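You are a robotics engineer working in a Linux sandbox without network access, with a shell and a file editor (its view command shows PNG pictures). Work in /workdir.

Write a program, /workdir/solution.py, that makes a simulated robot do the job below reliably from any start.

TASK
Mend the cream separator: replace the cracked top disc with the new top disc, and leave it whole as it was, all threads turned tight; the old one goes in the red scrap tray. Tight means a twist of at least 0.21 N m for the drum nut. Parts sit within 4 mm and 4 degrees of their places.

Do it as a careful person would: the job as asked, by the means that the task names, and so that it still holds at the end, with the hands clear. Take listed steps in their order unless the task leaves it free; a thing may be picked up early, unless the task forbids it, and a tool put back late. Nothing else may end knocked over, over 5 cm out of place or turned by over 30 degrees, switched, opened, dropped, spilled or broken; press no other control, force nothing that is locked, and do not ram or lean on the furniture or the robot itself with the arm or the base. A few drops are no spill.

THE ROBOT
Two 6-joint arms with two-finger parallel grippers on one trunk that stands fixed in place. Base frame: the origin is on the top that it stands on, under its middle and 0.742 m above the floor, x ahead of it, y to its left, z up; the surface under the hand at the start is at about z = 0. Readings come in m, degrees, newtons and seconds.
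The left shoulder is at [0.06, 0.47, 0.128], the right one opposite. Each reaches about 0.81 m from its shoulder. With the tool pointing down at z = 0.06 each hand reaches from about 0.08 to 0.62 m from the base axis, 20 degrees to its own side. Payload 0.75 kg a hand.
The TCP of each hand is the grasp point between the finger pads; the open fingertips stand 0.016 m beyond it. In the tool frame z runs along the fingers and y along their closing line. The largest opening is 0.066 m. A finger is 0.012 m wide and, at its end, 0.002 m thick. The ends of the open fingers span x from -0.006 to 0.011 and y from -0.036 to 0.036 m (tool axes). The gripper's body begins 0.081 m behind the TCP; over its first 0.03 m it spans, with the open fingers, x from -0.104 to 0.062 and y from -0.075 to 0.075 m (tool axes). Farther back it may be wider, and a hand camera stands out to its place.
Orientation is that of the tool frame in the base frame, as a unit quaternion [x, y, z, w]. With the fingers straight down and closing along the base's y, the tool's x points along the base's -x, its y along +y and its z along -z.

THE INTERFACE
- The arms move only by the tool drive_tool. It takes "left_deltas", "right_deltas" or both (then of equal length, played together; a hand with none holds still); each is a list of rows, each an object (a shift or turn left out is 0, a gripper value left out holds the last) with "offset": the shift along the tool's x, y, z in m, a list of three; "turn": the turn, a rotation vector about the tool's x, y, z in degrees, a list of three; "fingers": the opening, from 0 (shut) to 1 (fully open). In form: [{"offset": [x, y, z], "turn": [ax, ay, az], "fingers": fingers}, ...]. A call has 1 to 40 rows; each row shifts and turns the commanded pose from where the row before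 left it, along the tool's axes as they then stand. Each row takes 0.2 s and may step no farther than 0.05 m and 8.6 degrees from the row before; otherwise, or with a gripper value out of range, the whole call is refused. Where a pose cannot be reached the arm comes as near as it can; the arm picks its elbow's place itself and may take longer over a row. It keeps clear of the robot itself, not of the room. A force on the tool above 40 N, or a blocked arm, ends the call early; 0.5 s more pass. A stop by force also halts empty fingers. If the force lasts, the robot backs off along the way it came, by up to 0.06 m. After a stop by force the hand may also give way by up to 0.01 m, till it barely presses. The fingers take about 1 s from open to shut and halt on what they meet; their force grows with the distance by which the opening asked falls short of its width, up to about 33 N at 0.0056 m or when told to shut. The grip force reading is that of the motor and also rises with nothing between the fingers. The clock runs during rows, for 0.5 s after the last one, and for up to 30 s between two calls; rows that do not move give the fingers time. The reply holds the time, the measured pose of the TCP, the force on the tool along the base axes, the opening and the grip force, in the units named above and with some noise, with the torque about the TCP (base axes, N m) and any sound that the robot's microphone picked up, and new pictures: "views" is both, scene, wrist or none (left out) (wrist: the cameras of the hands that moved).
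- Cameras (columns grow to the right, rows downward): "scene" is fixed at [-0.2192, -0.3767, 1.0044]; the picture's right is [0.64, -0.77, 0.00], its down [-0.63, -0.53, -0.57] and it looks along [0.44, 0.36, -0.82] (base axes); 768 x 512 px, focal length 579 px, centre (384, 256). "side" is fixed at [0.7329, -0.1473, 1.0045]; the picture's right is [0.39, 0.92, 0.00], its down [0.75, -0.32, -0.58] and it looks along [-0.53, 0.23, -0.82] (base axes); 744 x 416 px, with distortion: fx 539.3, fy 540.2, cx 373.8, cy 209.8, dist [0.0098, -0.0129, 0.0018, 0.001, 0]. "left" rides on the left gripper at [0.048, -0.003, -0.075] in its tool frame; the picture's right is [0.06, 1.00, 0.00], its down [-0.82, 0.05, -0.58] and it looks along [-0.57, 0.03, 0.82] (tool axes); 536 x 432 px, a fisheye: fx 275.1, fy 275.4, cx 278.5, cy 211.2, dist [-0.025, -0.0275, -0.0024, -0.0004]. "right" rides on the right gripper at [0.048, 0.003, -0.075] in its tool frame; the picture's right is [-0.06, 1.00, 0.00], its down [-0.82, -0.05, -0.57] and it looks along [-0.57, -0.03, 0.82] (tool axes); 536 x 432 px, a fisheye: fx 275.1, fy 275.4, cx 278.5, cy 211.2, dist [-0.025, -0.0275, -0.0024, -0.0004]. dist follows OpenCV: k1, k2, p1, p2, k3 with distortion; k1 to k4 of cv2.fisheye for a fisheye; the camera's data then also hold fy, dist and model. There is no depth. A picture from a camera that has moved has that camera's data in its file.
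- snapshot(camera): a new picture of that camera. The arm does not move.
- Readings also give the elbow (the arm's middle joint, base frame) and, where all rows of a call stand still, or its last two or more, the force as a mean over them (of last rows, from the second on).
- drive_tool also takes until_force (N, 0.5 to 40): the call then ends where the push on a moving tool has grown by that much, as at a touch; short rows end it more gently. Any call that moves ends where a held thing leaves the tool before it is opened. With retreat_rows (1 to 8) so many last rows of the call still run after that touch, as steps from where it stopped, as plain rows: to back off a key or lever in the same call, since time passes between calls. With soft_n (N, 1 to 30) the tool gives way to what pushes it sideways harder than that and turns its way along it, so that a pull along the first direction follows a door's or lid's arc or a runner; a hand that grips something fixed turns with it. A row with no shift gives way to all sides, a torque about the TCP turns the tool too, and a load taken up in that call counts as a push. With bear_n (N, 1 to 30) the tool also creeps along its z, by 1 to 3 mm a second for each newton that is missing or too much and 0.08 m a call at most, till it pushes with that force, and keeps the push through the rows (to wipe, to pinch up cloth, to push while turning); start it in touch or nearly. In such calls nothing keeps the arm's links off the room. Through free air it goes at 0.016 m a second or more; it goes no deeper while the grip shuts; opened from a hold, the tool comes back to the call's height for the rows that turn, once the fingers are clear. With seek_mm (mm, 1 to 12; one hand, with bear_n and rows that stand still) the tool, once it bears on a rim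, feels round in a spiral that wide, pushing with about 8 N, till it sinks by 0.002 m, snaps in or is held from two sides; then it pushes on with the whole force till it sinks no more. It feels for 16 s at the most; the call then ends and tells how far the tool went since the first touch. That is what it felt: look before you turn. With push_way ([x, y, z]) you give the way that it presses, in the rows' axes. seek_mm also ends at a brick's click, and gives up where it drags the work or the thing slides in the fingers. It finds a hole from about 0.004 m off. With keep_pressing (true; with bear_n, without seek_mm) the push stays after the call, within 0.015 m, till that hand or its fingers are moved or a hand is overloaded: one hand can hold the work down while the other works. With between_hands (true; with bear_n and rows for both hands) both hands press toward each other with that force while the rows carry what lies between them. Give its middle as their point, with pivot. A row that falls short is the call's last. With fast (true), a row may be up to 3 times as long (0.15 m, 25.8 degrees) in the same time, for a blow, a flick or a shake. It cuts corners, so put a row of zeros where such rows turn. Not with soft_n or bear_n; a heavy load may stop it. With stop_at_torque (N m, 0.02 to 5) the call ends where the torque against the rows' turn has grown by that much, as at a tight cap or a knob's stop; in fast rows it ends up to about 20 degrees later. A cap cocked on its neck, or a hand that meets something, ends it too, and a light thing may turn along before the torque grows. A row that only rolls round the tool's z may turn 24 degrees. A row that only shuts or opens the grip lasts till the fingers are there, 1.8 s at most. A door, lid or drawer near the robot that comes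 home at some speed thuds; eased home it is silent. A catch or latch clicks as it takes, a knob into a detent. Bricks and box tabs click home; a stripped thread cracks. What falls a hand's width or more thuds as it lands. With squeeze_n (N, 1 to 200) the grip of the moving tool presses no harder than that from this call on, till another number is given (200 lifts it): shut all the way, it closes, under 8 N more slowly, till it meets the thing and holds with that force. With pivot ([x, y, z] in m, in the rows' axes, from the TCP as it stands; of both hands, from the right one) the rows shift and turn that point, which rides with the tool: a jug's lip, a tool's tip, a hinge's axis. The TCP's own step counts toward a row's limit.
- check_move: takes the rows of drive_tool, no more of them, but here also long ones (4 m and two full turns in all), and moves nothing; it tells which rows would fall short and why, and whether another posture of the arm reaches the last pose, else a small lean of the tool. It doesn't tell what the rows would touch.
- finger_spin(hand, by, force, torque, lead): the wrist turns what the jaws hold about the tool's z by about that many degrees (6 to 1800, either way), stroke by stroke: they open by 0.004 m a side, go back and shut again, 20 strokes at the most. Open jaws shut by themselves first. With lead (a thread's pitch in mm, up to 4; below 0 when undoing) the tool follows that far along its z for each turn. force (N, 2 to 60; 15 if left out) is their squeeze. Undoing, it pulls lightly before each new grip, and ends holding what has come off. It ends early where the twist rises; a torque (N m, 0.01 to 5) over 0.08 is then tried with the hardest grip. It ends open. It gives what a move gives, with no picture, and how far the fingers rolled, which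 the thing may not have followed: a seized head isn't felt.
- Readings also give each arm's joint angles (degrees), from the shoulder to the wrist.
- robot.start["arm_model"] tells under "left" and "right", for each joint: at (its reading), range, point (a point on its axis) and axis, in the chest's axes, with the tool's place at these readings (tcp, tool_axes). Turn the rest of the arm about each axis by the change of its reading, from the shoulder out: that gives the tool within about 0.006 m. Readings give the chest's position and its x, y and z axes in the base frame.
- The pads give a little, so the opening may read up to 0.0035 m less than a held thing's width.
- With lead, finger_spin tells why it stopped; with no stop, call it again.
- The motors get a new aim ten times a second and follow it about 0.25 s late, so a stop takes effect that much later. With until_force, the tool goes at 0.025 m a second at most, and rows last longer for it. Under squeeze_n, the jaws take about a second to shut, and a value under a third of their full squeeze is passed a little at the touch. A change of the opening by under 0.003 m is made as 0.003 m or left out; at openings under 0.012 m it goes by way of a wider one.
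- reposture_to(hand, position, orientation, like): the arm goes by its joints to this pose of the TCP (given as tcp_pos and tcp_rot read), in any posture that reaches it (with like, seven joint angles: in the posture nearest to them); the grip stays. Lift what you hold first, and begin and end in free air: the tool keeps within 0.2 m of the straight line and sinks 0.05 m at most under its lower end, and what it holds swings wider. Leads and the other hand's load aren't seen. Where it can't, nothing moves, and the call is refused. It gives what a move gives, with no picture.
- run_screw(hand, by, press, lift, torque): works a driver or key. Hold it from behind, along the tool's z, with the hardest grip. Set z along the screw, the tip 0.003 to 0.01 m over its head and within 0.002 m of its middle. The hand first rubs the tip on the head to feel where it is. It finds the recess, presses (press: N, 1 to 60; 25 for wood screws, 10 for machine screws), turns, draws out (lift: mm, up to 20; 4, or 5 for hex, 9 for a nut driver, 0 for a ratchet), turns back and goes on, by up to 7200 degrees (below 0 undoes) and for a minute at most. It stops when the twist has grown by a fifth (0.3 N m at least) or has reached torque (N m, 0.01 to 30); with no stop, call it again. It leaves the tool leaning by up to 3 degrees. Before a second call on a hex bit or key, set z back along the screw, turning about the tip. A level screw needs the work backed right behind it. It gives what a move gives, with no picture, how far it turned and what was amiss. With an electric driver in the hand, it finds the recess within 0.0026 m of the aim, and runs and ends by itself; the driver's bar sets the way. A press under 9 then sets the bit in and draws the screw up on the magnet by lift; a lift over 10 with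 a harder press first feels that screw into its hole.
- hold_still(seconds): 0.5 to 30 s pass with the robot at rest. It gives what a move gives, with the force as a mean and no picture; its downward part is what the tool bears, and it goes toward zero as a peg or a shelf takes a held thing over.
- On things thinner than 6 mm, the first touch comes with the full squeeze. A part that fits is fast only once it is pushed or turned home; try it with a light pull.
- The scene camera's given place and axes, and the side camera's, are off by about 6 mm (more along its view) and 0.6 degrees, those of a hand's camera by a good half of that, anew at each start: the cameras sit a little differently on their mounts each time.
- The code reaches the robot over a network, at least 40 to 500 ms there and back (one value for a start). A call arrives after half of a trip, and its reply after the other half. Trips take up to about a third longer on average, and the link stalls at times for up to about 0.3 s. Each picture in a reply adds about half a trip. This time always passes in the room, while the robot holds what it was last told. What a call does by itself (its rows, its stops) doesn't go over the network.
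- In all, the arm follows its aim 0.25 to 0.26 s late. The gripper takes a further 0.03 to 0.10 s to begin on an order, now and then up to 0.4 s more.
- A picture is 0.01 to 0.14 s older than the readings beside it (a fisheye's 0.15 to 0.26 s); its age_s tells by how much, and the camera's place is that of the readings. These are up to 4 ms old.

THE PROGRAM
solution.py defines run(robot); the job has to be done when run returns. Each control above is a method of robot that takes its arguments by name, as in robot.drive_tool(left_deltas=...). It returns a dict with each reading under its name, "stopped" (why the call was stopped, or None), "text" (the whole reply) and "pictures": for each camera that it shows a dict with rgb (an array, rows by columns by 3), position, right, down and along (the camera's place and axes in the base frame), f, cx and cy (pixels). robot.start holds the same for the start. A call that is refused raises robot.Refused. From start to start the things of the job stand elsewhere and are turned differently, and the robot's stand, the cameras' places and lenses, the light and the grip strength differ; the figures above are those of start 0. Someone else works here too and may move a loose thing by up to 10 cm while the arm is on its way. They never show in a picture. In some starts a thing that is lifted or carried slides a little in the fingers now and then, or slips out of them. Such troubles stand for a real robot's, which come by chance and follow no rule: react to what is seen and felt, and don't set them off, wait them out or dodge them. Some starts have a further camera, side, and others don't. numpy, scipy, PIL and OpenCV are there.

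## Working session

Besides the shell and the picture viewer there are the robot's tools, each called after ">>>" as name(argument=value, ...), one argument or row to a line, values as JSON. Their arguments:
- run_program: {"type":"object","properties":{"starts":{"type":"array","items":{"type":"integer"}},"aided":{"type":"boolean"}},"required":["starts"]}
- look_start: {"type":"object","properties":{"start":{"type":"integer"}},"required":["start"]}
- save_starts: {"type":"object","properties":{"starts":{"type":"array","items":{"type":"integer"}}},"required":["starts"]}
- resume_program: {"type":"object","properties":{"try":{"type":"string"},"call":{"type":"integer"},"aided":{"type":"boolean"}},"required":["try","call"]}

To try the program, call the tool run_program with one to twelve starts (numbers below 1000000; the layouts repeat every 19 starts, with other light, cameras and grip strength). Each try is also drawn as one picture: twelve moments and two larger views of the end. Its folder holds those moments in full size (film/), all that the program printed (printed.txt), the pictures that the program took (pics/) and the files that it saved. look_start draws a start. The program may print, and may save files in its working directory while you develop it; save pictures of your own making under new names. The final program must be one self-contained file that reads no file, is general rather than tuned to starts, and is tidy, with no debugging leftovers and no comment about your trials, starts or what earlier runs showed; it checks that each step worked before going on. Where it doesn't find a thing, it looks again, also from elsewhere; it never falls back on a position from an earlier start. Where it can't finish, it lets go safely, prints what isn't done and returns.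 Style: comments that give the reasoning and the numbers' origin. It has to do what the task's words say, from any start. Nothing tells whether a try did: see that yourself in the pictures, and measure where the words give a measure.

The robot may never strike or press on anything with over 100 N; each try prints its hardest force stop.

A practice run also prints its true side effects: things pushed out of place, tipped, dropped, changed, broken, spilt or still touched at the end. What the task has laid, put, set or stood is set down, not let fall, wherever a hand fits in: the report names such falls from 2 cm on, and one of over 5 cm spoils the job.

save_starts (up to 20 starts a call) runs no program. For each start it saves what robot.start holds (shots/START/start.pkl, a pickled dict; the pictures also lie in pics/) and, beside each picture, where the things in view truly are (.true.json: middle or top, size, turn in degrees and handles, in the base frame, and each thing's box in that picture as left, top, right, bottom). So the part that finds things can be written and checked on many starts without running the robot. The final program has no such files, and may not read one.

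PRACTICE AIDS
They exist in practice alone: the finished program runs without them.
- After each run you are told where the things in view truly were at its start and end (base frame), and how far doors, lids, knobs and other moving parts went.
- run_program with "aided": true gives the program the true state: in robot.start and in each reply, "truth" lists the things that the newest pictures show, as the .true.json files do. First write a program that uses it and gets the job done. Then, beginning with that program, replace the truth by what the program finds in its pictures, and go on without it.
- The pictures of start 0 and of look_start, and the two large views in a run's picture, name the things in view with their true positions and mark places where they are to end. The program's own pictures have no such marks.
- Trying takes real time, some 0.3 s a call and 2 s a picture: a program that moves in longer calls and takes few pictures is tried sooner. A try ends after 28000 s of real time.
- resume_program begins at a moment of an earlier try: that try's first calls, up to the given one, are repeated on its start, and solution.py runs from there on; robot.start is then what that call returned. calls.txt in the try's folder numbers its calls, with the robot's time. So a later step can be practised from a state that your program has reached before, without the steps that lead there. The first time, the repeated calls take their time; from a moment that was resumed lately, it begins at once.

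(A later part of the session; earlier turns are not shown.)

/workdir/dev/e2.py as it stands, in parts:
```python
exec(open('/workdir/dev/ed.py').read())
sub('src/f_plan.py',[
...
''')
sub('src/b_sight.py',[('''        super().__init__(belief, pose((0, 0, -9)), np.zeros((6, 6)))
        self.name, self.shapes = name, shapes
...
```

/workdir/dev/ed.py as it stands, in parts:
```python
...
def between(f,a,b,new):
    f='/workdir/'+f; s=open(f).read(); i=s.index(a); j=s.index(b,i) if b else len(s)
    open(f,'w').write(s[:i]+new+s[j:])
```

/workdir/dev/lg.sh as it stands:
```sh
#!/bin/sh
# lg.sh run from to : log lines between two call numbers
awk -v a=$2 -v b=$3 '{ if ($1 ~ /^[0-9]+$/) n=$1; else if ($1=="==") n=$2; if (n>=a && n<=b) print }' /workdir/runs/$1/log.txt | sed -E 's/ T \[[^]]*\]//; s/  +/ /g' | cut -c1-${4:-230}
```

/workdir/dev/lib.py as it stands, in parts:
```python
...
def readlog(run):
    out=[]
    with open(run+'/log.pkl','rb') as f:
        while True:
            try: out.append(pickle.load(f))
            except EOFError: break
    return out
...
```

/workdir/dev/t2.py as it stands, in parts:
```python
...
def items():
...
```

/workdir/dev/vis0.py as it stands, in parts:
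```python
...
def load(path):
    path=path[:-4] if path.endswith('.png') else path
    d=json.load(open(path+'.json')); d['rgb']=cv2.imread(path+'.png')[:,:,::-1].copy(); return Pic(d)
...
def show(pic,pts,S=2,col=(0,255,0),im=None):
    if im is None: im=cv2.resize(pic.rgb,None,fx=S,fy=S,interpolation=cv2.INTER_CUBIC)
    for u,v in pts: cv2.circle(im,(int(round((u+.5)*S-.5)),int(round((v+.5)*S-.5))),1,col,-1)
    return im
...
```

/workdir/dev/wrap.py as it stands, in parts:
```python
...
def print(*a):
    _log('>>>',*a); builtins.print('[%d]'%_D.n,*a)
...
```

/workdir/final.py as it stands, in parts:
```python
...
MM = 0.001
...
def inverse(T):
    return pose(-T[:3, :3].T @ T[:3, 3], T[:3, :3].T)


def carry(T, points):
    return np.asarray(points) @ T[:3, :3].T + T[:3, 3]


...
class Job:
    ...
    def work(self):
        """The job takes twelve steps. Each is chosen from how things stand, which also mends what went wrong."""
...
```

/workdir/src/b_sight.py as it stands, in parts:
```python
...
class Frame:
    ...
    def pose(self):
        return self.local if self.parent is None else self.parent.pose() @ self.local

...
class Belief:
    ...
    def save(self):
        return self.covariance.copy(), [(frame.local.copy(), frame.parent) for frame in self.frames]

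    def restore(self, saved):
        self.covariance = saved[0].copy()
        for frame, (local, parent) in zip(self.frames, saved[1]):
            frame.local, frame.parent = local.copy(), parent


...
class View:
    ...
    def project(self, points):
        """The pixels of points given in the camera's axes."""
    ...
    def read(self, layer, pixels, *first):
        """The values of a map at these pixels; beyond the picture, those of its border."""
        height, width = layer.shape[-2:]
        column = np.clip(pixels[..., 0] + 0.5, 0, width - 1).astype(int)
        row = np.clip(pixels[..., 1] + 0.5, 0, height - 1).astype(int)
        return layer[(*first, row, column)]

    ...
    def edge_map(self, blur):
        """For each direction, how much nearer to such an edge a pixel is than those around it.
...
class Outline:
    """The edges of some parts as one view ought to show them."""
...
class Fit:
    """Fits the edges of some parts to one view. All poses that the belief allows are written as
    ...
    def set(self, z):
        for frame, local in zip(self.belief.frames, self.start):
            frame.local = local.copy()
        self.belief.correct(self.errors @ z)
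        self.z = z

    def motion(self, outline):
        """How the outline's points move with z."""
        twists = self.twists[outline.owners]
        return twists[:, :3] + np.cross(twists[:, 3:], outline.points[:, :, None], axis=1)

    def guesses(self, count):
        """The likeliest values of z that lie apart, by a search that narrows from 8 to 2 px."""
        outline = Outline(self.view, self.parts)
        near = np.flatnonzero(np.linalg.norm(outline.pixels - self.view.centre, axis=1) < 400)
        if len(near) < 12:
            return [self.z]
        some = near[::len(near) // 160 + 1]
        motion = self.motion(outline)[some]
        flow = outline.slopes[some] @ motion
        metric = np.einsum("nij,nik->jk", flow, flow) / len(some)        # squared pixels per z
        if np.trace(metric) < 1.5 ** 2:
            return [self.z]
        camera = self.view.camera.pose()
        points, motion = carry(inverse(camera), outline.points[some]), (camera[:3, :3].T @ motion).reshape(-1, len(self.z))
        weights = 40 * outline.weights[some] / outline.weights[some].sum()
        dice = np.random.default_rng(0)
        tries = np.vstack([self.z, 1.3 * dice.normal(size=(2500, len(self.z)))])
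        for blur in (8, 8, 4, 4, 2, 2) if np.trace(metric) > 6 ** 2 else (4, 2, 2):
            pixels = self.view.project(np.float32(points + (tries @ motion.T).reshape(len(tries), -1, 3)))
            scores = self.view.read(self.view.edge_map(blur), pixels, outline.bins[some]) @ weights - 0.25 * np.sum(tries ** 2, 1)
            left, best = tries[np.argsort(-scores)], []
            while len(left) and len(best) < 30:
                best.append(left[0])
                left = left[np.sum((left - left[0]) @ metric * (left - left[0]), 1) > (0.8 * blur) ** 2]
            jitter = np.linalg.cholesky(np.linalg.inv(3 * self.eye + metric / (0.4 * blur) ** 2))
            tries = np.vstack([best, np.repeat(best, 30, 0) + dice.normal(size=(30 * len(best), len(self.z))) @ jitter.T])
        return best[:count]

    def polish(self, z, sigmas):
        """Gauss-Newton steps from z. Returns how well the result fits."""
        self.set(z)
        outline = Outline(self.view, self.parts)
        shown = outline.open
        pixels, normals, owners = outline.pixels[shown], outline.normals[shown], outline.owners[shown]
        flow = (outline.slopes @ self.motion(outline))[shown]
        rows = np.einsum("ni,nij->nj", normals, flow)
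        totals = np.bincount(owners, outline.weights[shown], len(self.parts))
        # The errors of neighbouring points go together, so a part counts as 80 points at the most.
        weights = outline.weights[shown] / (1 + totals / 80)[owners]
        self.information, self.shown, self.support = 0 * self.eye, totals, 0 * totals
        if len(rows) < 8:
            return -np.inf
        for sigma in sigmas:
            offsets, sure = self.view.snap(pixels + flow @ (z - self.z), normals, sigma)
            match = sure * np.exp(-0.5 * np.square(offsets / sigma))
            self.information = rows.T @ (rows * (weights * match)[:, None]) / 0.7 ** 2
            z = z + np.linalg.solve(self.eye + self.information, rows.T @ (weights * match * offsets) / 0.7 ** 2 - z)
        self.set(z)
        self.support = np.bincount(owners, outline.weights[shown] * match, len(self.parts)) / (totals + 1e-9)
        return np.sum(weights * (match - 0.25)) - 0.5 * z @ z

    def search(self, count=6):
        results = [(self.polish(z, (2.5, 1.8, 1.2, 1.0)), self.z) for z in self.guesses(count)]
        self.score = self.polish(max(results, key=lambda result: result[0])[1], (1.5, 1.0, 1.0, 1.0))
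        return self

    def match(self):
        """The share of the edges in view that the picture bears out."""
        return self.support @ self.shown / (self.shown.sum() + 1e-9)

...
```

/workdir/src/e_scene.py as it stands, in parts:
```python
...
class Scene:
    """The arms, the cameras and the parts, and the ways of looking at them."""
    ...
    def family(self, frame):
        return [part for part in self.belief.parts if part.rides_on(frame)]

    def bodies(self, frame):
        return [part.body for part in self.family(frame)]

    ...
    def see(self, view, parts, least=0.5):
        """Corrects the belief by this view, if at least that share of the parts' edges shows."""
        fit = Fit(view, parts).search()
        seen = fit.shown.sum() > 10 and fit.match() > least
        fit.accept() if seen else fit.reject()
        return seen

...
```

```bash
cd /workdir; grep -H "held up" runs/023_*/printed.txt | cut -d/ -f2- ; dev/lg.sh 023_start65656 345 385 200 | grep -v "== \|missing\|PIPE"
```

```text
023_start1003/printed.txt:[372] The hood is held up 15 mm above its place.
023_start10101/printed.txt:[311] The new disc is held up 21 mm above its place.
023_start10101/printed.txt:[343] The new disc is held up 20 mm above its place.
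023_start10101/printed.txt:[361] The new disc is held up 21 mm above its place.
023_start10101/printed.txt:[365] The new disc is held up 21 mm above its place.
023_start10101/printed.txt:[369] The new disc is held up 20 mm above its place.
023_start10101/printed.txt:[374] The new disc is held up 26 mm above its place.
023_start10101/printed.txt:[395] The new disc is held up 28 mm above its place.
023_start123456/printed.txt:[381] The hood is held up 15 mm above its place.
023_start32323/printed.txt:[37] Looking again, since the fingers are held up above the bowl.
023_start65656/printed.txt:[367] The hood is held up 15 mm above its place.
023_start65656/printed.txt:[372] The hood is held up 17 mm above its place.
023_start65656/printed.txt:[377] The hood is held up 14 mm above its place.
 345 469s r 2 d [ 1.3 0. -0. ] [-0. 0.4 -0. ] -> [246.7 66.3 57.3] F [0.4, -0.1, 0.5] op 55.7 0.1 j -5.5 
 see hand True 31/0.74/n317/z0.9 hood [245. 64. 12.] tilt 0.3 yaw 0.2 [err [-4. -3. -0.] tilt 0 yaw -90.0] 
 miss [ 1.1 -0.2 2. ] 0.5 deg True
 347 471s r 2 d [0 0 0] [0 0 0] 0.0 -> [246.6 66.2 57. ] F [-0.7, -2.3, 5.3] op 36.2 33.2 j -5.5 
 348 473s r 5 d [-10.8 1.2 -28. ] [-0.1 -0. -0.1] -> [244.1 61.5 63.5] F [-0.5, 0.1, -2.2] op 36.2 33.1 j -5.2 
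 see hand True 34/0.80/n266/z0.9 hood [241.1 58. 18.8] tilt 2.0 yaw 0.1 [err [-4. -3. 1.] tilt 2 yaw -90.0] 
 350 476s r 9 d [ -50.5 6.5 -149.3] [-0.4 0. -1. ] -> [241.7 60.3 238.5] F [-1.3, -5.6, -3.4] op 36.2 33.2 j -4.6 
 351 476s r 2 d [ 4.8 -0.6 16.1] [-0.3 1.7 0.2] -> [241.8 62. 227.1] F [0.1, -1.9, -1.9] op 36.2 33.0 j -4.6 
 352 478s r 2 d [ 2.2 -0.6 4.8] [-0. 0.4 0.2] -> [241.2 60.9 217. ] F [-0.2, -3.7, -3.0] op 36.2 32.9 j -4.6 
 353 478s r 2 d [-2.2 -0.6 -4.3] [ 0. -0.6 0.1] -> [241.2 61. 217.1] F [-0.4, -1.4, -1.0] op 36.2 32.7 j -4.7 
 354 479s r 2 d [-2.1 -0.6 -4.3] [ 0. -0.6 0.1] -> [242.7 61.7 221.5] F [-1.2, -2.8, -3.6] op 36.2 32.9 j -4.6 
 355 480s r 2 d [-4.7 -1.8 1.1] [ 0.1 -1.9 -0.2] -> [245.8 66.2 222.2] F [-1.2, -1.5, -2.0] op 36.2 33.0 j -4.9 
 356 482s r 7 d [ 67.6 -143.1 -29.7] [ 5.8 -0.9 14.6] -> [355.6 -56.7 218. ] F [2.8, 2.0, 0.1] op 36.2 33.1 j -6.6 
 see hand True 38/0.87/n263/z0.6 hood [354.3 -58.9 172.9] tilt 0.3 yaw -15.2 [err [-4. -3. 1.] tilt 1 yaw -105.0] 
 see hand True 22/0.77/n95/z0.9 base [351.8 -57.4 12.5] tilt 0.2 yaw -0.1 [err [-3. -2. 1.] tilt 0 yaw -90.0] 
 held rel aim [ 2.7 -1.6 70.2] [ 0.2 0.3 -15. ]
 358 484s r 2 d [2.9 3. 7.8] [ 0.4 0.1 -0.1] -> [353.2 -54.5 210. ] F [3.3, 3.6, 0.2] op 36.2 32.9 j -6.4 
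 see hand True 38/0.87/n263/z0.3 hood [351.7 -56.3 164.6] tilt 0.3 yaw -15.0 [err [-3. -2. 1.] tilt 1 yaw -105.0] 
 see hand True 22/0.75/n101/z0.8 base [351.7 -57.2 12.5] tilt 0.2 yaw -0.1 [err [-3. -2. 1.] tilt 0 yaw -90.0] 
 held rel aim [-0. 0.4 62.2] [ 0.3 0.4 -14.8]
 miss [ 0. -0.4 -0.2] 0.5 deg True
 360 488s r 19 d [12.4 -1.4 32. ] [0.6 0.2 0.2] {'until_force': 10} -> [352.6 -54.1 183.7] F [0.3, 0.7, 0.9] op 36.2 33.2 j -5.6 
 361 491s r 9 d [ 6.6 -1.1 14.2] [ 0.1 0.6 -0.3] {'until_force': 10} -> [352. -56.2 170.2] F [1.1, 1.1, 0.5] op 36.2 33.3 j -6.1 
 362 492s r 3 d [-0.2 -0.1 2.4] [-0.2 0.5 0.1] {'until_force': 10} -> [351.9 -56.3 165.9] F [-1.4, -1.4, -1.7] op 36.2 33.3 j -5.9 
 lower left -2.1
 363 493s r 2 d [-1. 0.1 -0. ] [-0. -0.3 0. ] -> [351.6 -56.3 165.5] F [-2.2, -2.6, -2.5] op 36.2 32.8 j -5.9 
 364 494s r 2 d [-1.2 -0.1 -0. ] [ 0. -0.3 -0. ] -> [351.9 -55.8 165.7] F [-1.5, -3.1, -1.1] op 36.2 32.8 j -5.9 
 see hand True 39/0.88/n263/z0.2 hood [350.8 -57.6 120.4] tilt 0.5 yaw -15.2 [err [-3. -2. 0.] tilt 0 yaw -105.0] 
 see hand True 25/0.76/n133/z1.3 base [351.8 -57.2 12.5] tilt 0.2 yaw -0.1 [err [-3. -2. 1.] tilt 0 yaw -90.0] 
 held rel aim [-0.8 -0.5 18.1] [ 0. -0.5 -15. ]
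 miss [0.8 0.5 1.9] 0.5 deg True
 366 496s r 7 d [ 2.6 -1.2 9.7] [-0.4 0.2 0.2] {'until_force': 10} -> [353.8 -52.5 163.1] F [-2.3, -3.3, 8.7] op 36.2 32.6 j -6.4 
 367 499s r 9 d [ 8.4 -1.4 13.2] [ 0.3 0.9 -0.1] {'until_force': 10} -> [353.7 -52.8 163.1] F [-0.3, -1.4, 3.2] op 36.2 33.1 j -6.5 stopped in row 9 (right hand): the force on the tool changed by as m
 lower left 15.3
>>> The hood is held up 15 mm above its place.
 368 500s r 2 d [ 0.3 -0.3 -6.5] [0.1 1.8 0.1] -> [351.7 -57. 169.3] F [-2.7, -2.5, -3.1] op 36.2 32.3 j -6.3 
 369 501s r 2 d [-1.6 0.1 -0. ] [-0. -0.5 0. ] -> [351.8 -56.7 169.1] F [-2.1, -2.6, -1.3] op 36.2 33.2 j -6.3 
 370 502s r 2 d [-1.4 0. -0. ] [-0. -0.4 0. ] -> [352.6 -55.7 169.6] F [-1.3, -2.5, -1.1] op 36.2 32.1 j -6.3 
 see hand True 37/0.85/n263/z0.1 hood [351.6 -57.3 124.5] tilt 0.4 yaw -15.1 [err [-4. -2. 1.] tilt 0 yaw -105.0] 
 see hand True 25/0.77/n127/z0.8 base [351.9 -57. 12.5] tilt 0.2 yaw -0.1 [err [-3. -2. 1.] tilt 0 yaw -90.0] 
 held rel aim [-0.2 -0.6 22.1] [ 0.3 -0.4 -14.9]
 miss [ 0.2 0.6 -0.9] 0.5 deg True
 372 505s r 9 d [ 4.2 -0.7 13.5] [-0.2 0.4 0.3] {'until_force': 10} -> [355.6 -51.4 164.9] F [-0.6, -0.9, 3.9] op 36.2 32.3 j -6.4 stopped in row 9 (right hand): the force on the tool changed by as mu
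 lower left 17.1
>>> The hood is held up 17 mm above its place.
 373 506s r 2 d [ 1.7 -0. -7.1] [-0.1 1.1 0.2] -> [352.6 -55.7 163.5] F [-0.1, -1.3, -2.6] op 36.2 32.3 j -6.4 
 374 507s r 2 d [-3.5 -0.3 -6.6] [ 0. -0.6 0.1] -> [353.9 -54.4 172.5] F [-1.2, -1.5, -2.6] op 36.2 32.5 j -6.0 
 see hand True 37/0.85/n262/z0.2 hood [352.1 -56.8 127.6] tilt 0.4 yaw -15.3 [err [-4. -3. 1.] tilt 1 yaw -106.0] 
 see hand True 25/0.78/n123/z0.9 base [351.9 -57.2 12.5] tilt 0.2 yaw -0.1 [err [-3. -2. 1.] tilt 0 yaw -90.0] 
 held rel aim [ 0.2 0.3 24.8] [ -0.2 0.1 -15.1]
 miss [ 0.6 -0.3 -1.7] 0.2 deg True
 376 510s r 10 d [ 5.9 -1.4 15.7] [ 0. -0.2 0. ] {'until_force': 10} -> [356.1 -54.2 163.3] F [0.2, 1.3, 0.7] op 36.2 33.1 j -6.6 
 377 512s r 9 d [ 7.6 0.7 13.6] [0.1 0.7 0.1] {'until_force': 10} -> [353.8 -56.6 162.2] F [-1.2, -3.2, -1.2] op 36.2 33.6 j -6.6 stopped in row 6 (right hand): the force on the tool changed by as muc
 lower left 14.2
>>> The hood is held up 14 mm above its place.
 378 513s r 2 d [-2.3 2.4 -5.4] [ 0.1 0.7 -0.1] -> [353.9 -57. 168.4] F [-2.0, -2.6, -2.1] op 36.2 32.9 j -6.1 
 379 514s r 2 d [-0.6 2.1 -0. ] [-0.6 -0.2 0. ] -> [351.8 -55.1 169. ] F [-2.3, -2.5, -1.6] op 36.2 32.9 j -5.8 
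 380 515s r 2 d [-0.2 -0.5 -0. ] [ 0.2 -0. -0. ] -> [352.1 -54.6 169.3] F [-1.4, -3.0, -2.3] op 36.2 32.8 j -5.8 
 381 516s r 2 d [ 0.3 -0.5 0. ] [ 0.2 0.1 -0. ] -> [352.9 -54.6 169.4] F [-1.3, -2.3, -1.4] op 36.2 33.3 j -5.7 
 382 517s r 2 d [0.6 0.2 0. ] [-0.1 0.2 0. ] -> [353. -54.5 169.5] F [-1.0, -1.4, -2.2] op 36.2 32.8 j -5.7 
 383 518s r 2 d [0.8 0.2 0. ] [-0.1 0.2 0. ] -> [352.5 -54.8 169.4] F [-1.1, -1.7, -2.2] op 36.2 33.7 j -5.7 
 see hand True 37/0.85/n262/z0.1 hood [350.6 -57. 124.1] tilt 0.7 yaw -15.6 [err [-3. -2. 0.] tilt 1 yaw -106.0] 
 see hand True 25/0.76/n128/z0.9 base [351.8 -57. 12.5] tilt 0.2 yaw -0.1 [err [-3. -2. 1.] tilt 0 yaw -90.0] 
 held rel aim [-1.1 -0.3 21.9] [ -0.3 0.3 -15.4]
 miss [ 0.3 0.3 -1.7] 0.6 deg True
 385 520s r 8 d [ 4.7 -0.7 13. ] [ 0.1 -0.4 -0.3] {'until_force': 10} -> [352.7 -54.3 160.2] F [-0.1, -0.1, 0.1] op 36.2 32.8 j -6.2 
```

```bash
cd /workdir; export OMP_NUM_THREADS=1 OPENBLAS_NUM_THREADS=1; rm -rf src_023; cp -r src src_023; mkdir -p cases; cat > dev/cases.py <<'E'
"""cases.py run... : stores belief and view of every wide hand-view fit"""
exec(open('/workdir/dev/lib.py').read())
class Done(BaseException): pass
for run in sys.argv[1:]:
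    L=readlog(run)
    class R:
        start=L[0][2]; n=0; Refused=KeyError
        def nxt(s,kind):
            s.n+=1
            if s.n>=min(len(L),330) or L[s.n][0]!=kind: raise Done
            return L[s.n][2]
        def snapshot(s,camera): return s.nxt('snapshot')
        def drive_tool(s,**k): return s.nxt('drive')
        def __reduce__(s): return (int,())
    r=R(); out=[]; orig=Scene.follow
    def follow(self,view,part,doubts,only=None,least=0.45):
        if view.fisheye and not only:
            fit=Fit(view,self.bodies(part)); o=Outline(view,fit.parts)
            if o.open.sum()>30:
                flow=(o.slopes@fit.motion(o))[o.open]; w=np.sqrt(np.sum(flow**2)/len(flow))
                if w>5:
                    near,view.nearness=view.nearness,{}
                    out.append((run.split('/')[-1],r.n,part.name,w,pickle.dumps((self,view,part)))); view.nearness=near
        return orig(self,view,part,doubts,only,least)
    Scene.follow=follow
    job=Job(r)
    try: job.work()
    except Done: pass
    Scene.follow=orig
    print(run,r.n,[(n,p[:4],round(w)) for _,n,p,w,_ in out]); pickle.dump(out,open('/workdir/cases/%s.pkl'%run.split('/')[-1],'wb'))
E
ls -d runs/023_* | xargs -P 2 -n 6 python dev/cases.py 2>&1 | grep -v "^The\|^Look" | cut -c1-330; du -sh cases
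```

```text
runs/023_start1003 330 [(21, 'base', 38), (32, 'bowl', 12), (37, 'base', 5), (65, 'yell', 10), (89, 'base', 40), (99, 'blue', 11), (198, 'nut', 6), (210, 'nut', 5), (241, 'hood', 7), (277, 'old ', 6), (310, 'new ', 5), (313, 'new ', 8), (317, 'new ', 5), (320, 'new ', 5), (327, 'new ', 5)]
runs/023_start10101 330 [(21, 'base', 39), (31, 'bowl', 11), (53, 'base', 43), (64, 'yell', 11), (95, 'blue', 10), (174, 'nut', 5), (187, 'nut', 5), (217, 'hood', 7), (252, 'old ', 6), (289, 'new ', 7)]
runs/023_start123456 330 [(21, 'base', 37), (31, 'bowl', 11), (33, 'bowl', 6), (36, 'bowl', 6), (41, 'bowl', 6), (44, 'bowl', 8), (62, 'base', 42), (73, 'yell', 10), (107, 'blue', 9), (202, 'nut', 5), (232, 'hood', 6), (265, 'old ', 6), (308, 'new ', 8), (312, 'new ', 5)]
runs/023_start2011 330 [(21, 'base', 38), (37, 'bowl', 11), (60, 'base', 44), (71, 'yell', 11), (104, 'blue', 10), (189, 'nut', 5), (201, 'nut', 5), (230, 'hood', 6), (271, 'old ', 6), (305, 'new ', 7)]
runs/023_start21212 330 [(21, 'base', 38), (32, 'bowl', 11), (54, 'base', 44), (65, 'yell', 11), (97, 'blue', 10), (184, 'nut', 5), (196, 'nut', 5), (226, 'hood', 7), (246, 'base', 5), (249, 'hood', 9), (251, 'hood', 7), (255, 'hood', 7), (260, 'hood', 7), (272, 'base', 5), (291, 'old ', 6)]
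runs/023_start3057 330 [(21, 'base', 38), (31, 'bowl', 12), (53, 'base', 43), (65, 'yell', 11), (101, 'blue', 10), (190, 'nut', 5), (201, 'nut', 5), (231, 'hood', 6), (262, 'old ', 6), (298, 'new ', 5), (303, 'new ', 8), (307, 'new ', 5)]
runs/023_start32323 330 [(21, 'base', 37), (23, 'base', 6), (26, 'base', 5), (53, 'bowl', 11), (75, 'base', 38), (84, 'yell', 10), (137, 'blue', 9), (274, 'hood', 6), (309, 'old ', 6)]
runs/023_start5555 330 [(21, 'base', 37), (31, 'bowl', 11), (53, 'base', 42), (64, 'yell', 10), (96, 'blue', 10), (189, 'nut', 5), (200, 'nut', 5), (230, 'hood', 6), (253, 'base', 6), (263, 'old ', 6), (304, 'new ', 7)]
runs/023_start65656 330 [(21, 'base', 37), (29, 'bowl', 11), (34, 'tray', 7), (62, 'yell', 10), (85, 'base', 41), (96, 'blue', 11), (190, 'nut', 5), (203, 'nut', 5), (234, 'hood', 7), (276, 'old ', 6), (311, 'new ', 6)]
runs/023_start7777 330 [(21, 'base', 38), (30, 'bowl', 12), (63, 'yell', 11), (87, 'base', 42), (95, 'blue', 12), (176, 'nut', 5), (187, 'nut', 5), (223, 'hood', 7), (256, 'old ', 6), (291, 'new ', 5), (294, 'new ', 7), (298, 'new ', 5), (300, 'new ', 5), (305, 'new ', 5), (311, 'new ', 5)]
runs/023_start8123 330 [(21, 'base', 41), (30, 'bowl', 12), (52, 'base', 40), (61, 'yell', 9), (93, 'blue', 12), (168, 'nut', 5), (180, 'nut', 5), (209, 'hood', 7), (245, 'old ', 6), (282, 'new ', 6), (317, 'hood', 7)]
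runs/023_start87878 330 [(21, 'base', 39), (32, 'bowl', 12), (54, 'base', 43), (62, 'yell', 11), (98, 'blue', 10), (190, 'nut', 6), (201, 'nut', 5), (230, 'hood', 7), (263, 'old ', 6), (294, 'new ', 5), (297, 'new ', 8), (301, 'new ', 5)]
549M	cases
```

```bash
cd /workdir; export OMP_NUM_THREADS=1 OPENBLAS_NUM_THREADS=1; cat > dev/bench0.py <<'E'
"""finds the best fit of each wide case and stores the case centred on it"""
exec(open('/workdir/dev/lib.py').read())
out=[]
for f in sorted(glob.glob('/workdir/cases/023*.pkl')):
    for run,n,name,w,blob in pickle.load(open(f,'rb')):
        if w<30: continue
        S,view,part=pickle.loads(blob); fit=Fit(view,S.bodies(part)); res=[]
        rng=np.random.default_rng
        for seed in range(5):
            np.random.default_rng=lambda s:rng(seed); fit.set(0*fit.z)
            res+=[(fit.polish(z,(2.5,1.8,1.2,1.0)),fit.z) for z in fit.guesses(8)]
        np.random.default_rng=rng
        z=max(res,key=lambda r:r[0])[1]
        for _ in range(3): sc=fit.polish(z,(1.5,1,1,1)); z=fit.z
        print(run,n,'%.0f %.2f z%.1f dims %d'%(sc,fit.match(),np.linalg.norm(z),len(z)),[round(max(r[0] for r in res[8*k:8*k+6])) for k in range(5)],flush=True)
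        view.nearness={}; out.append((run,n,pickle.dumps((S,view,part))))
pickle.dump(out,open('/workdir/cases/wide.pkl','wb'))
E
time python dev/bench0.py
```

```text
023_start1003 21 62 0.86 z1.6 dims 42 [54, 61, 68, 68, 68]
023_start1003 89 112 0.86 z1.8 dims 30 [113, 113, 111, 112, 113]
023_start10101 21 64 0.84 z1.8 dims 42 [61, 60, 58, 58, 59]
023_start10101 53 117 0.83 z1.5 dims 36 [117, 118, 118, 116, 117]
023_start123456 21 58 0.85 z2.7 dims 42 [64, 62, 58, 51, 59]
023_start123456 62 114 0.81 z1.5 dims 36 [114, 113, 112, 115, 86]
023_start2011 21 65 0.87 z1.7 dims 42 [19, 26, 63, 54, 53]
023_start2011 60 121 0.84 z2.2 dims 36 [120, 120, 121, 120, 119]
023_start21212 21 61 0.85 z1.9 dims 42 [57, 64, 61, 69, 57]
023_start21212 54 120 0.83 z1.7 dims 36 [122, 123, 122, 120, 120]
023_start3057 21 69 0.82 z1.9 dims 42 [67, 65, 69, 60, 70]
023_start3057 53 105 0.77 z1.9 dims 36 [105, 104, 105, 105, 107]
023_start32323 21 55 0.83 z3.8 dims 42 [54, 41, 44, 27, 30]
023_start32323 75 92 0.79 z6.0 dims 36 [89, 68, 74, 72, 68]
023_start5555 21 67 0.79 z1.8 dims 42 [57, 51, 66, 57, 62]
023_start5555 53 106 0.75 z1.9 dims 36 [102, 102, 104, 95, 106]
023_start65656 21 43 0.81 z1.4 dims 42 [50, 23, 24, 48, 48]
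023_start65656 85 89 0.76 z2.9 dims 30 [84, 89, 88, 87, 69]
023_start7777 21 39 0.85 z1.9 dims 42 [29, 42, 47, 40, 39]
023_start7777 87 114 0.86 z2.4 dims 30 [114, 113, 116, 116, 114]
023_start8123 21 63 0.85 z2.2 dims 42 [60, 63, 61, 63, 55]
023_start8123 52 98 0.76 z2.8 dims 36 [101, 98, 99, 98, 101]
023_start87878 21 38 0.81 z0.8 dims 42 [44, 46, 16, 40, 44]
023_start87878 54 114 0.77 z2.3 dims 36 [86, 116, 89, 109, 22]
real	0m40.374s
user	0m39.621s
sys	0m0.476s
```

```bash
cd /workdir; export OMP_NUM_THREADS=1 OPENBLAS_NUM_THREADS=1; cat > dev/bench1.py <<'E'
exec(open('/workdir/dev/lib.py').read())
old=Fit.guesses
def make(N=2500,keep=30,each=30,blurs=(8,8,4,4,2,2),cut=0.3,pen=0.25,wide=1.3,pts=160,apart=0.8):
  def guesses(self,count):
        outline = Outline(self.view, self.parts)
        near = np.flatnonzero(np.linalg.norm(outline.pixels - self.view.centre, axis=1) < 400)
        some = near[::len(near) // pts + 1]
        motion = self.motion(outline)[some]
        flow = outline.slopes[some] @ motion
        sizes, ways = np.linalg.eigh(np.einsum("nij,nik->jk", flow, flow) / len(some))
        ways, sizes = ways[:, sizes > 0.5**2], np.sqrt(sizes[sizes > 0.5**2])
        camera = self.view.camera.pose()
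        points, motion = carry(inverse(camera), outline.points[some]), (camera[:3, :3].T @ motion @ ways).reshape(-1, len(sizes))
        weights = 40 * outline.weights[some] / outline.weights[some].sum()
        dice = np.random.default_rng(0)
        tries = wide * dice.normal(size=(N, len(sizes))) * (sizes > cut*blurs[0]); tries[0]=0
        for blur in blurs:
            pixels = self.view.project(np.float32(points + (tries @ motion.T).reshape(len(tries), -1, 3)))
            scores = self.view.read(self.view.edge_map(blur), pixels, outline.bins[some]) @ weights - pen * np.sum(tries ** 2, 1)
            left, best = tries[np.argsort(-scores)], []
            while len(left) and len(best) < keep:
                best.append(left[0])
                left = left[np.linalg.norm((left - left[0]) * sizes, axis=1) > apart * blur]
            jitter = (sizes > cut*blur) / np.sqrt(3 + (sizes / (0.4 * blur)) ** 2)
            tries = np.vstack([best, np.repeat(best, each, 0) + dice.normal(size=(each * len(best), len(sizes))) * jitter])
        return best[:count] @ ways.T
  return guesses
V={k:eval(k) for k in sys.argv[1:]}
C=pickle.load(open('/workdir/cases/wide.pkl','rb')); res={k:[] for k in V}; tm={k:0 for k in V}
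for ci,(run,n,blob) in enumerate(C):
    if '32323' in run and n>30: continue
    S,view,part=pickle.loads(blob); parts=S.bodies(part); top=Outline(view,parts); saved=S.belief.save()
    pts=np.vstack([top.points[top.open&(top.owners==i)] for i in range(len(parts))]); loc=[carry(inverse(p.pose()),top.points[top.open&(top.owners==i)]) for i,p in enumerate(parts)]
    px=lambda:view.pixels(np.vstack([carry(p.pose(),l) for p,l in zip(parts,loc)])); px0=px()
    for rep in range(4):
        S.belief.restore(saved); f=Fit(view,parts); f.set(1.2*np.random.default_rng(ci*10+rep).normal(size=len(f.z))); moved=S.belief.save()
        for k,(g,count) in V.items():
            S.belief.restore(moved); Fit.guesses=g; t=time.time(); f=Fit(view,parts).search(count); tm[k]+=time.time()-t
            res[k].append((np.sqrt(np.mean(np.sum((px()-px0)**2,1))),f.match()))
for k in V:
    r=np.array(res[k]); print(k,'bad>5px %d >2.5px %d of %d'%((r[:,0]>5).sum(),(r[:,0]>2.5).sum(),len(r)),'match<.7',(r[:,1]<.7).sum(),'median %.1f'%np.median(r[:,0]),'%.2fs'%(tm[k]/len(r)))
E
python dev/bench1.py "(old,6)" "(make(),6)" "(make(cut=0.15),6)" "(make(pen=0.1),6)" > /tmp/o1 & python dev/bench1.py "(make(N=10000,keep=60),12)" "(make(blurs=(16,8,8,4,4,2,2)),6)" "(make(blurs=(8,8,8,4,4,4,2,2,2)),6)" ; wait; cat /tmp/o1
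```

```text
(make(N=10000,keep=60),12) bad>5px 30 >2.5px 55 of 92 match<.7 8 median 3.3 0.57s
(make(blurs=(16,8,8,4,4,2,2)),6) bad>5px 33 >2.5px 55 of 92 match<.7 9 median 3.2 0.27s
(make(blurs=(8,8,8,4,4,4,2,2,2)),6) bad>5px 31 >2.5px 54 of 92 match<.7 8 median 3.3 0.28s
(old,6) bad>5px 46 >2.5px 65 of 92 match<.7 31 median 4.9 0.31s
(make(),6) bad>5px 31 >2.5px 55 of 92 match<.7 7 median 3.4 0.26s
(make(cut=0.15),6) bad>5px 32 >2.5px 54 of 92 match<.7 7 median 3.2 0.26s
(make(pen=0.1),6) bad>5px 29 >2.5px 55 of 92 match<.7 8 median 3.3 0.26s
```

```bash
cd /workdir; export OMP_NUM_THREADS=1 OPENBLAS_NUM_THREADS=1; python - <<'E'
s=open('dev/bench1.py').read()
a=s.index("    pts=np.vstack"); b=s.index("    for rep in")
s=s[:a]+"    big=max(S.family(part),key=lambda p:p.pose()[2,3]); spot=lambda:carry(inverse(view.camera.pose())@big.pose(),[0,0,.04])/MM; px0=spot()\n"+s[b:]
s=s.replace("res[k].append((np.sqrt(np.mean(np.sum((px()-px0)**2,1))),f.match()))","res[k].append((np.linalg.norm(spot()-px0),f.match(),ci,f.score))")
s=s.replace("'bad>5px %d >2.5px %d of %d'%((r[:,0]>5).sum(),(r[:,0]>2.5).sum(),len(r))","'bad>3mm %d >1.5 %d of %d'%((r[:,0]>3).sum(),(r[:,0]>1.5).sum(),len(r)),'score %.1f'%r[:,3].mean(),[(int(c),round(float(d),1),round(float(m),2)) for d,m,c,_ in r if d>3 or m<.7][:9]")
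open('dev/bench1.py','w').write(s)
E
python dev/bench1.py "(old,6)" "(make(),6)" "(make(cut=0.15),6)" "(make(pen=0.1),6)" > /tmp/o1 & python dev/bench1.py "(make(N=10000,keep=60),12)" "(make(N=10000,keep=60,pen=.1,wide=1.5),12)" "(make(blurs=(16,8,8,4,4,2,2)),6)"  ; wait; cat /tmp/o1
```

```text
(make(N=10000,keep=60),12) bad>3mm 5 >1.5 5 of 92 score 73.9 [(4, 3.1, 0.58), (11, 9.1, 0.31), (12, 3.7, 0.56), (19, 1.0, 0.51), (19, 1.2, 0.47), (20, 3.8, 0.54), (23, 0.5, 0.68), (23, 3.0, 0.38)] match<.7 8 median 0.1 0.56s
(make(N=10000,keep=60,pen=.1,wide=1.5),12) bad>3mm 5 >1.5 6 of 92 score 73.9 [(4, 3.0, 0.59), (11, 7.0, 0.31), (12, 4.3, 0.54), (19, 1.1, 0.48), (19, 2.4, 0.61), (20, 6.8, 0.44), (23, 0.5, 0.67), (23, 3.1, 0.37)] match<.7 8 median 0.1 0.54s
(make(blurs=(16,8,8,4,4,2,2)),6) bad>3mm 6 >1.5 7 of 92 score 72.5 [(3, 18.8, 0.38), (4, 5.2, 0.38), (11, 9.1, 0.31), (12, 4.2, 0.55), (19, 2.9, 0.43), (19, 1.2, 0.46), (20, 3.6, 0.56), (23, 0.7, 0.66), (23, 4.2, 0.36)] match<.7 9 median 0.1 0.27s
(old,6) bad>3mm 23 >1.5 29 of 92 score 59.0 [(0, 50.8, 0.22), (0, 10.9, 0.45), (0, 2.8, 0.63), (1, 4.4, 0.54), (3, 30.6, 0.34), (3, 2.4, 0.56), (4, 4.9, 0.47), (5, 4.7, 0.49), (5, 25.9, 0.28)] match<.7 31 median 0.2 0.29s
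(make(),6) bad>3mm 5 >1.5 6 of 92 score 73.6 [(4, 5.1, 0.39), (11, 17.5, 0.26), (12, 4.4, 0.56), (19, 1.0, 0.48), (19, 2.4, 0.56), (20, 7.4, 0.46), (23, 4.1, 0.36)] match<.7 7 median 0.1 0.25s
(make(cut=0.15),6) bad>3mm 5 >1.5 6 of 92 score 73.3 [(4, 5.2, 0.39), (11, 16.0, 0.26), (12, 3.6, 0.53), (19, 0.8, 0.48), (19, 3.6, 0.44), (20, 2.8, 0.54), (23, 4.1, 0.37)] match<.7 7 median 0.1 0.25s
(make(pen=0.1),6) bad>3mm 4 >1.5 6 of 92 score 73.5 [(4, 5.2, 0.38), (11, 7.5, 0.32), (12, 2.8, 0.57), (19, 1.0, 0.52), (19, 2.3, 0.57), (20, 4.8, 0.37), (23, 0.4, 0.67), (23, 4.3, 0.36)] match<.7 8 median 0.2 0.25s
```

```bash
cd /workdir; export OMP_NUM_THREADS=1 OPENBLAS_NUM_THREADS=1; python - <<'E'
exec(open('/workdir/dev/ed.py').read())
between('b_sight.py','    def guesses(self, count):','    def polish(self','''    def guesses(self, dice):
        """The six likeliest values of z that lie apart, by a search that narrows from 8 to 2 px.
        At each blur it varies only those ways that move the outline enough to show."""
        outline = Outline(self.view, self.parts)
        near = np.flatnonzero(np.linalg.norm(outline.pixels - self.view.centre, axis=1) < 400)
        if len(near) < 12:
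            return [self.z]
        some = near[::len(near) // 160 + 1]
        motion = self.motion(outline)[some]
        flow = outline.slopes[some] @ motion
        _, sizes, ways = np.linalg.svd(np.concatenate(flow) / np.sqrt(len(some)), full_matrices=False)     # sizes in px
        if np.linalg.norm(sizes) < 1.5:
            return [self.z]
        camera = self.view.camera.pose()
        points = carry(inverse(camera), outline.points[some] - motion @ self.z)
        motion = np.concatenate(camera[:3, :3].T @ motion @ ways.T)
        weights = 40 * outline.weights[some] / outline.weights[some].sum()
        blurs = (8, 8, 4, 4, 2, 2) if np.linalg.norm(sizes) > 6 else (4, 2, 2)
        tries = np.vstack([ways @ self.z, 1.4 * dice.normal(size=(3000, len(sizes))) * (sizes > 0.2 * blurs[0])])
        for blur in blurs:
            pixels = self.view.project(np.float32(points + (tries @ motion.T).reshape(len(tries), -1, 3)))
            scores = self.view.read(self.view.edge_map(blur), pixels, outline.bins[some]) @ weights
            left, best = tries[np.argsort(0.2 * np.sum(tries ** 2, 1) - scores)], []
            while len(left) and len(best) < 30:
                best.append(left[0])
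                left = left[np.linalg.norm((left - left[0]) * sizes, axis=1) > 0.8 * blur]
            jitter = (sizes > 0.2 * blur) / np.sqrt(3 + np.square(sizes / (0.4 * blur)))
            tries = np.vstack([best, np.repeat(best, 30, 0) + dice.normal(size=(30 * len(best), len(sizes))) * jitter])
        return best[:6] @ ways

''')
between('b_sight.py','    def search(self, count=6):','    def match(self):','''    def search(self):
        """The guesses move the outline as a whole, which is only right near by. So after a
        long way or a poor fit, they are made again from where the last round ended."""
        dice, best = np.random.default_rng(0), []
        for _ in range(3):
            origin = self.z
            results = best + [(self.polish(z, (2.5, 1.8, 1.2, 1.0)), self.z) for z in self.guesses(dice)]
            self.score = self.polish(max(results, key=lambda result: result[0])[1], (1.5, 1.0, 1.0, 1.0))
            best = [(self.score, self.z)]
            if np.linalg.norm(self.z - origin) < (2.5 if self.match() > 0.72 else 1):
                break
        return self

''')
s=open('dev/bench1.py').read()
s=s.replace("Fit.guesses=g; ","").replace(".search(count)",".search()").replace("V={k:eval(k) for k in sys.argv[1:]}","V={'src':(0,0)}").replace("range(4)","range(int(sys.argv[1]),int(sys.argv[2]))")
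open('dev/bench2.py','w').write(s)
E
cat dev/ed.py; python dev/bench2.py 0 5 & python dev/bench2.py 5 10; wait
```

```text
def sub(f,pairs):
    f='/workdir/'+f; s=open(f).read()
    for a,b in pairs:
        assert s.count(a)==1,(f,a,s.count(a))
        s=s.replace(a,b)
    open(f,'w').write(s)
def between(f,a,b,new):
    f='/workdir/'+f; s=open(f).read(); i=s.index(a); j=s.index(b,i) if b else len(s)
    open(f,'w').write(s[:i]+new+s[j:])Traceback (most recent call last):
  File "<stdin>", line 2, in <module>
  File "<string>", line 8, in between
FileNotFoundError: [Errno 2] No such file or directory: '/workdir/b_sight.py'
python3.13: can't open file '/workdir/dev/bench2.py': [Errno 2] No such file or directory
python3.13: can't open file '/workdir/dev/bench2.py': [Errno 2] No such file or directory
```

```bash
cd /workdir; export OMP_NUM_THREADS=1 OPENBLAS_NUM_THREADS=1; sed -i "s#f='/workdir/'+f#f='/workdir/'+(f if '/' in f else 'src/'+f)#" dev/ed.py; python - <<'E'
exec(open('/workdir/dev/ed.py').read())
between('b_sight.py','    def guesses(self, count):','    def polish(self','''    def guesses(self, dice):
        """The six likeliest values of z that lie apart, by a search that narrows from 8 to 2 px.
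        At each blur it varies only those ways that move the outline enough to show."""
        outline = Outline(self.view, self.parts)
        near = np.flatnonzero(np.linalg.norm(outline.pixels - self.view.centre, axis=1) < 400)
        if len(near) < 12:
            return [self.z]
        some = near[::len(near) // 160 + 1]
        motion = self.motion(outline)[some]
        flow = outline.slopes[some] @ motion
        _, sizes, ways = np.linalg.svd(np.concatenate(flow) / np.sqrt(len(some)), full_matrices=False)     # sizes in px
        if np.linalg.norm(sizes) < 1.5:
            return [self.z]
        camera = self.view.camera.pose()
        points = carry(inverse(camera), outline.points[some] - motion @ self.z)
        motion = np.concatenate(camera[:3, :3].T @ motion @ ways.T)
        weights = 40 * outline.weights[some] / outline.weights[some].sum()
        blurs = (8, 8, 4, 4, 2, 2) if np.linalg.norm(sizes) > 6 else (4, 2, 2)
        tries = np.vstack([ways @ self.z, 1.4 * dice.normal(size=(3000, len(sizes))) * (sizes > 0.2 * blurs[0])])
        for blur in blurs:
            pixels = self.view.project(np.float32(points + (tries @ motion.T).reshape(len(tries), -1, 3)))
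            scores = self.view.read(self.view.edge_map(blur), pixels, outline.bins[some]) @ weights
            left, best = tries[np.argsort(0.2 * np.sum(tries ** 2, 1) - scores)], []
            while len(left) and len(best) < 30:
                best.append(left[0])
                left = left[np.linalg.norm((left - left[0]) * sizes, axis=1) > 0.8 * blur]
            jitter = (sizes > 0.2 * blur) / np.sqrt(3 + np.square(sizes / (0.4 * blur)))
            tries = np.vstack([best, np.repeat(best, 30, 0) + dice.normal(size=(30 * len(best), len(sizes))) * jitter])
        return best[:6] @ ways

''')
between('b_sight.py','    def search(self, count=6):','    def match(self):','''    def search(self):
        """The guesses move the outline as a whole, which is only right near by. So after a
        long way or a poor fit, they are made again from where the last round ended."""
        dice, best = np.random.default_rng(0), []
        for _ in range(3):
            origin = self.z
            results = best + [(self.polish(z, (2.5, 1.8, 1.2, 1.0)), self.z) for z in self.guesses(dice)]
            self.score = self.polish(max(results, key=lambda result: result[0])[1], (1.5, 1.0, 1.0, 1.0))
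            best = [(self.score, self.z)]
            if np.linalg.norm(self.z - origin) < (2.5 if self.match() > 0.72 else 1):
                break
        return self

''')
s=open('dev/bench1.py').read()
s=s.replace("Fit.guesses=g; ","").replace(".search(count)",".search()").replace("V={k:eval(k) for k in sys.argv[1:]}","V={'src':(0,0)}").replace("range(4)","range(int(sys.argv[1]),int(sys.argv[2]))")
open('dev/bench2.py','w').write(s)
E
python dev/bench2.py 0 5 & python dev/bench2.py 5 10; wait
```

```text
src bad>3mm 0 >1.5 0 of 115 score 78.8 [] match<.7 0 median 0.1 0.51s
src bad>3mm 2 >1.5 3 of 115 score 77.5 [(1, 2.2, 0.53), (5, 5.5, 0.51), (6, 3.8, 0.61)] match<.7 3 median 0.1 0.54s
```

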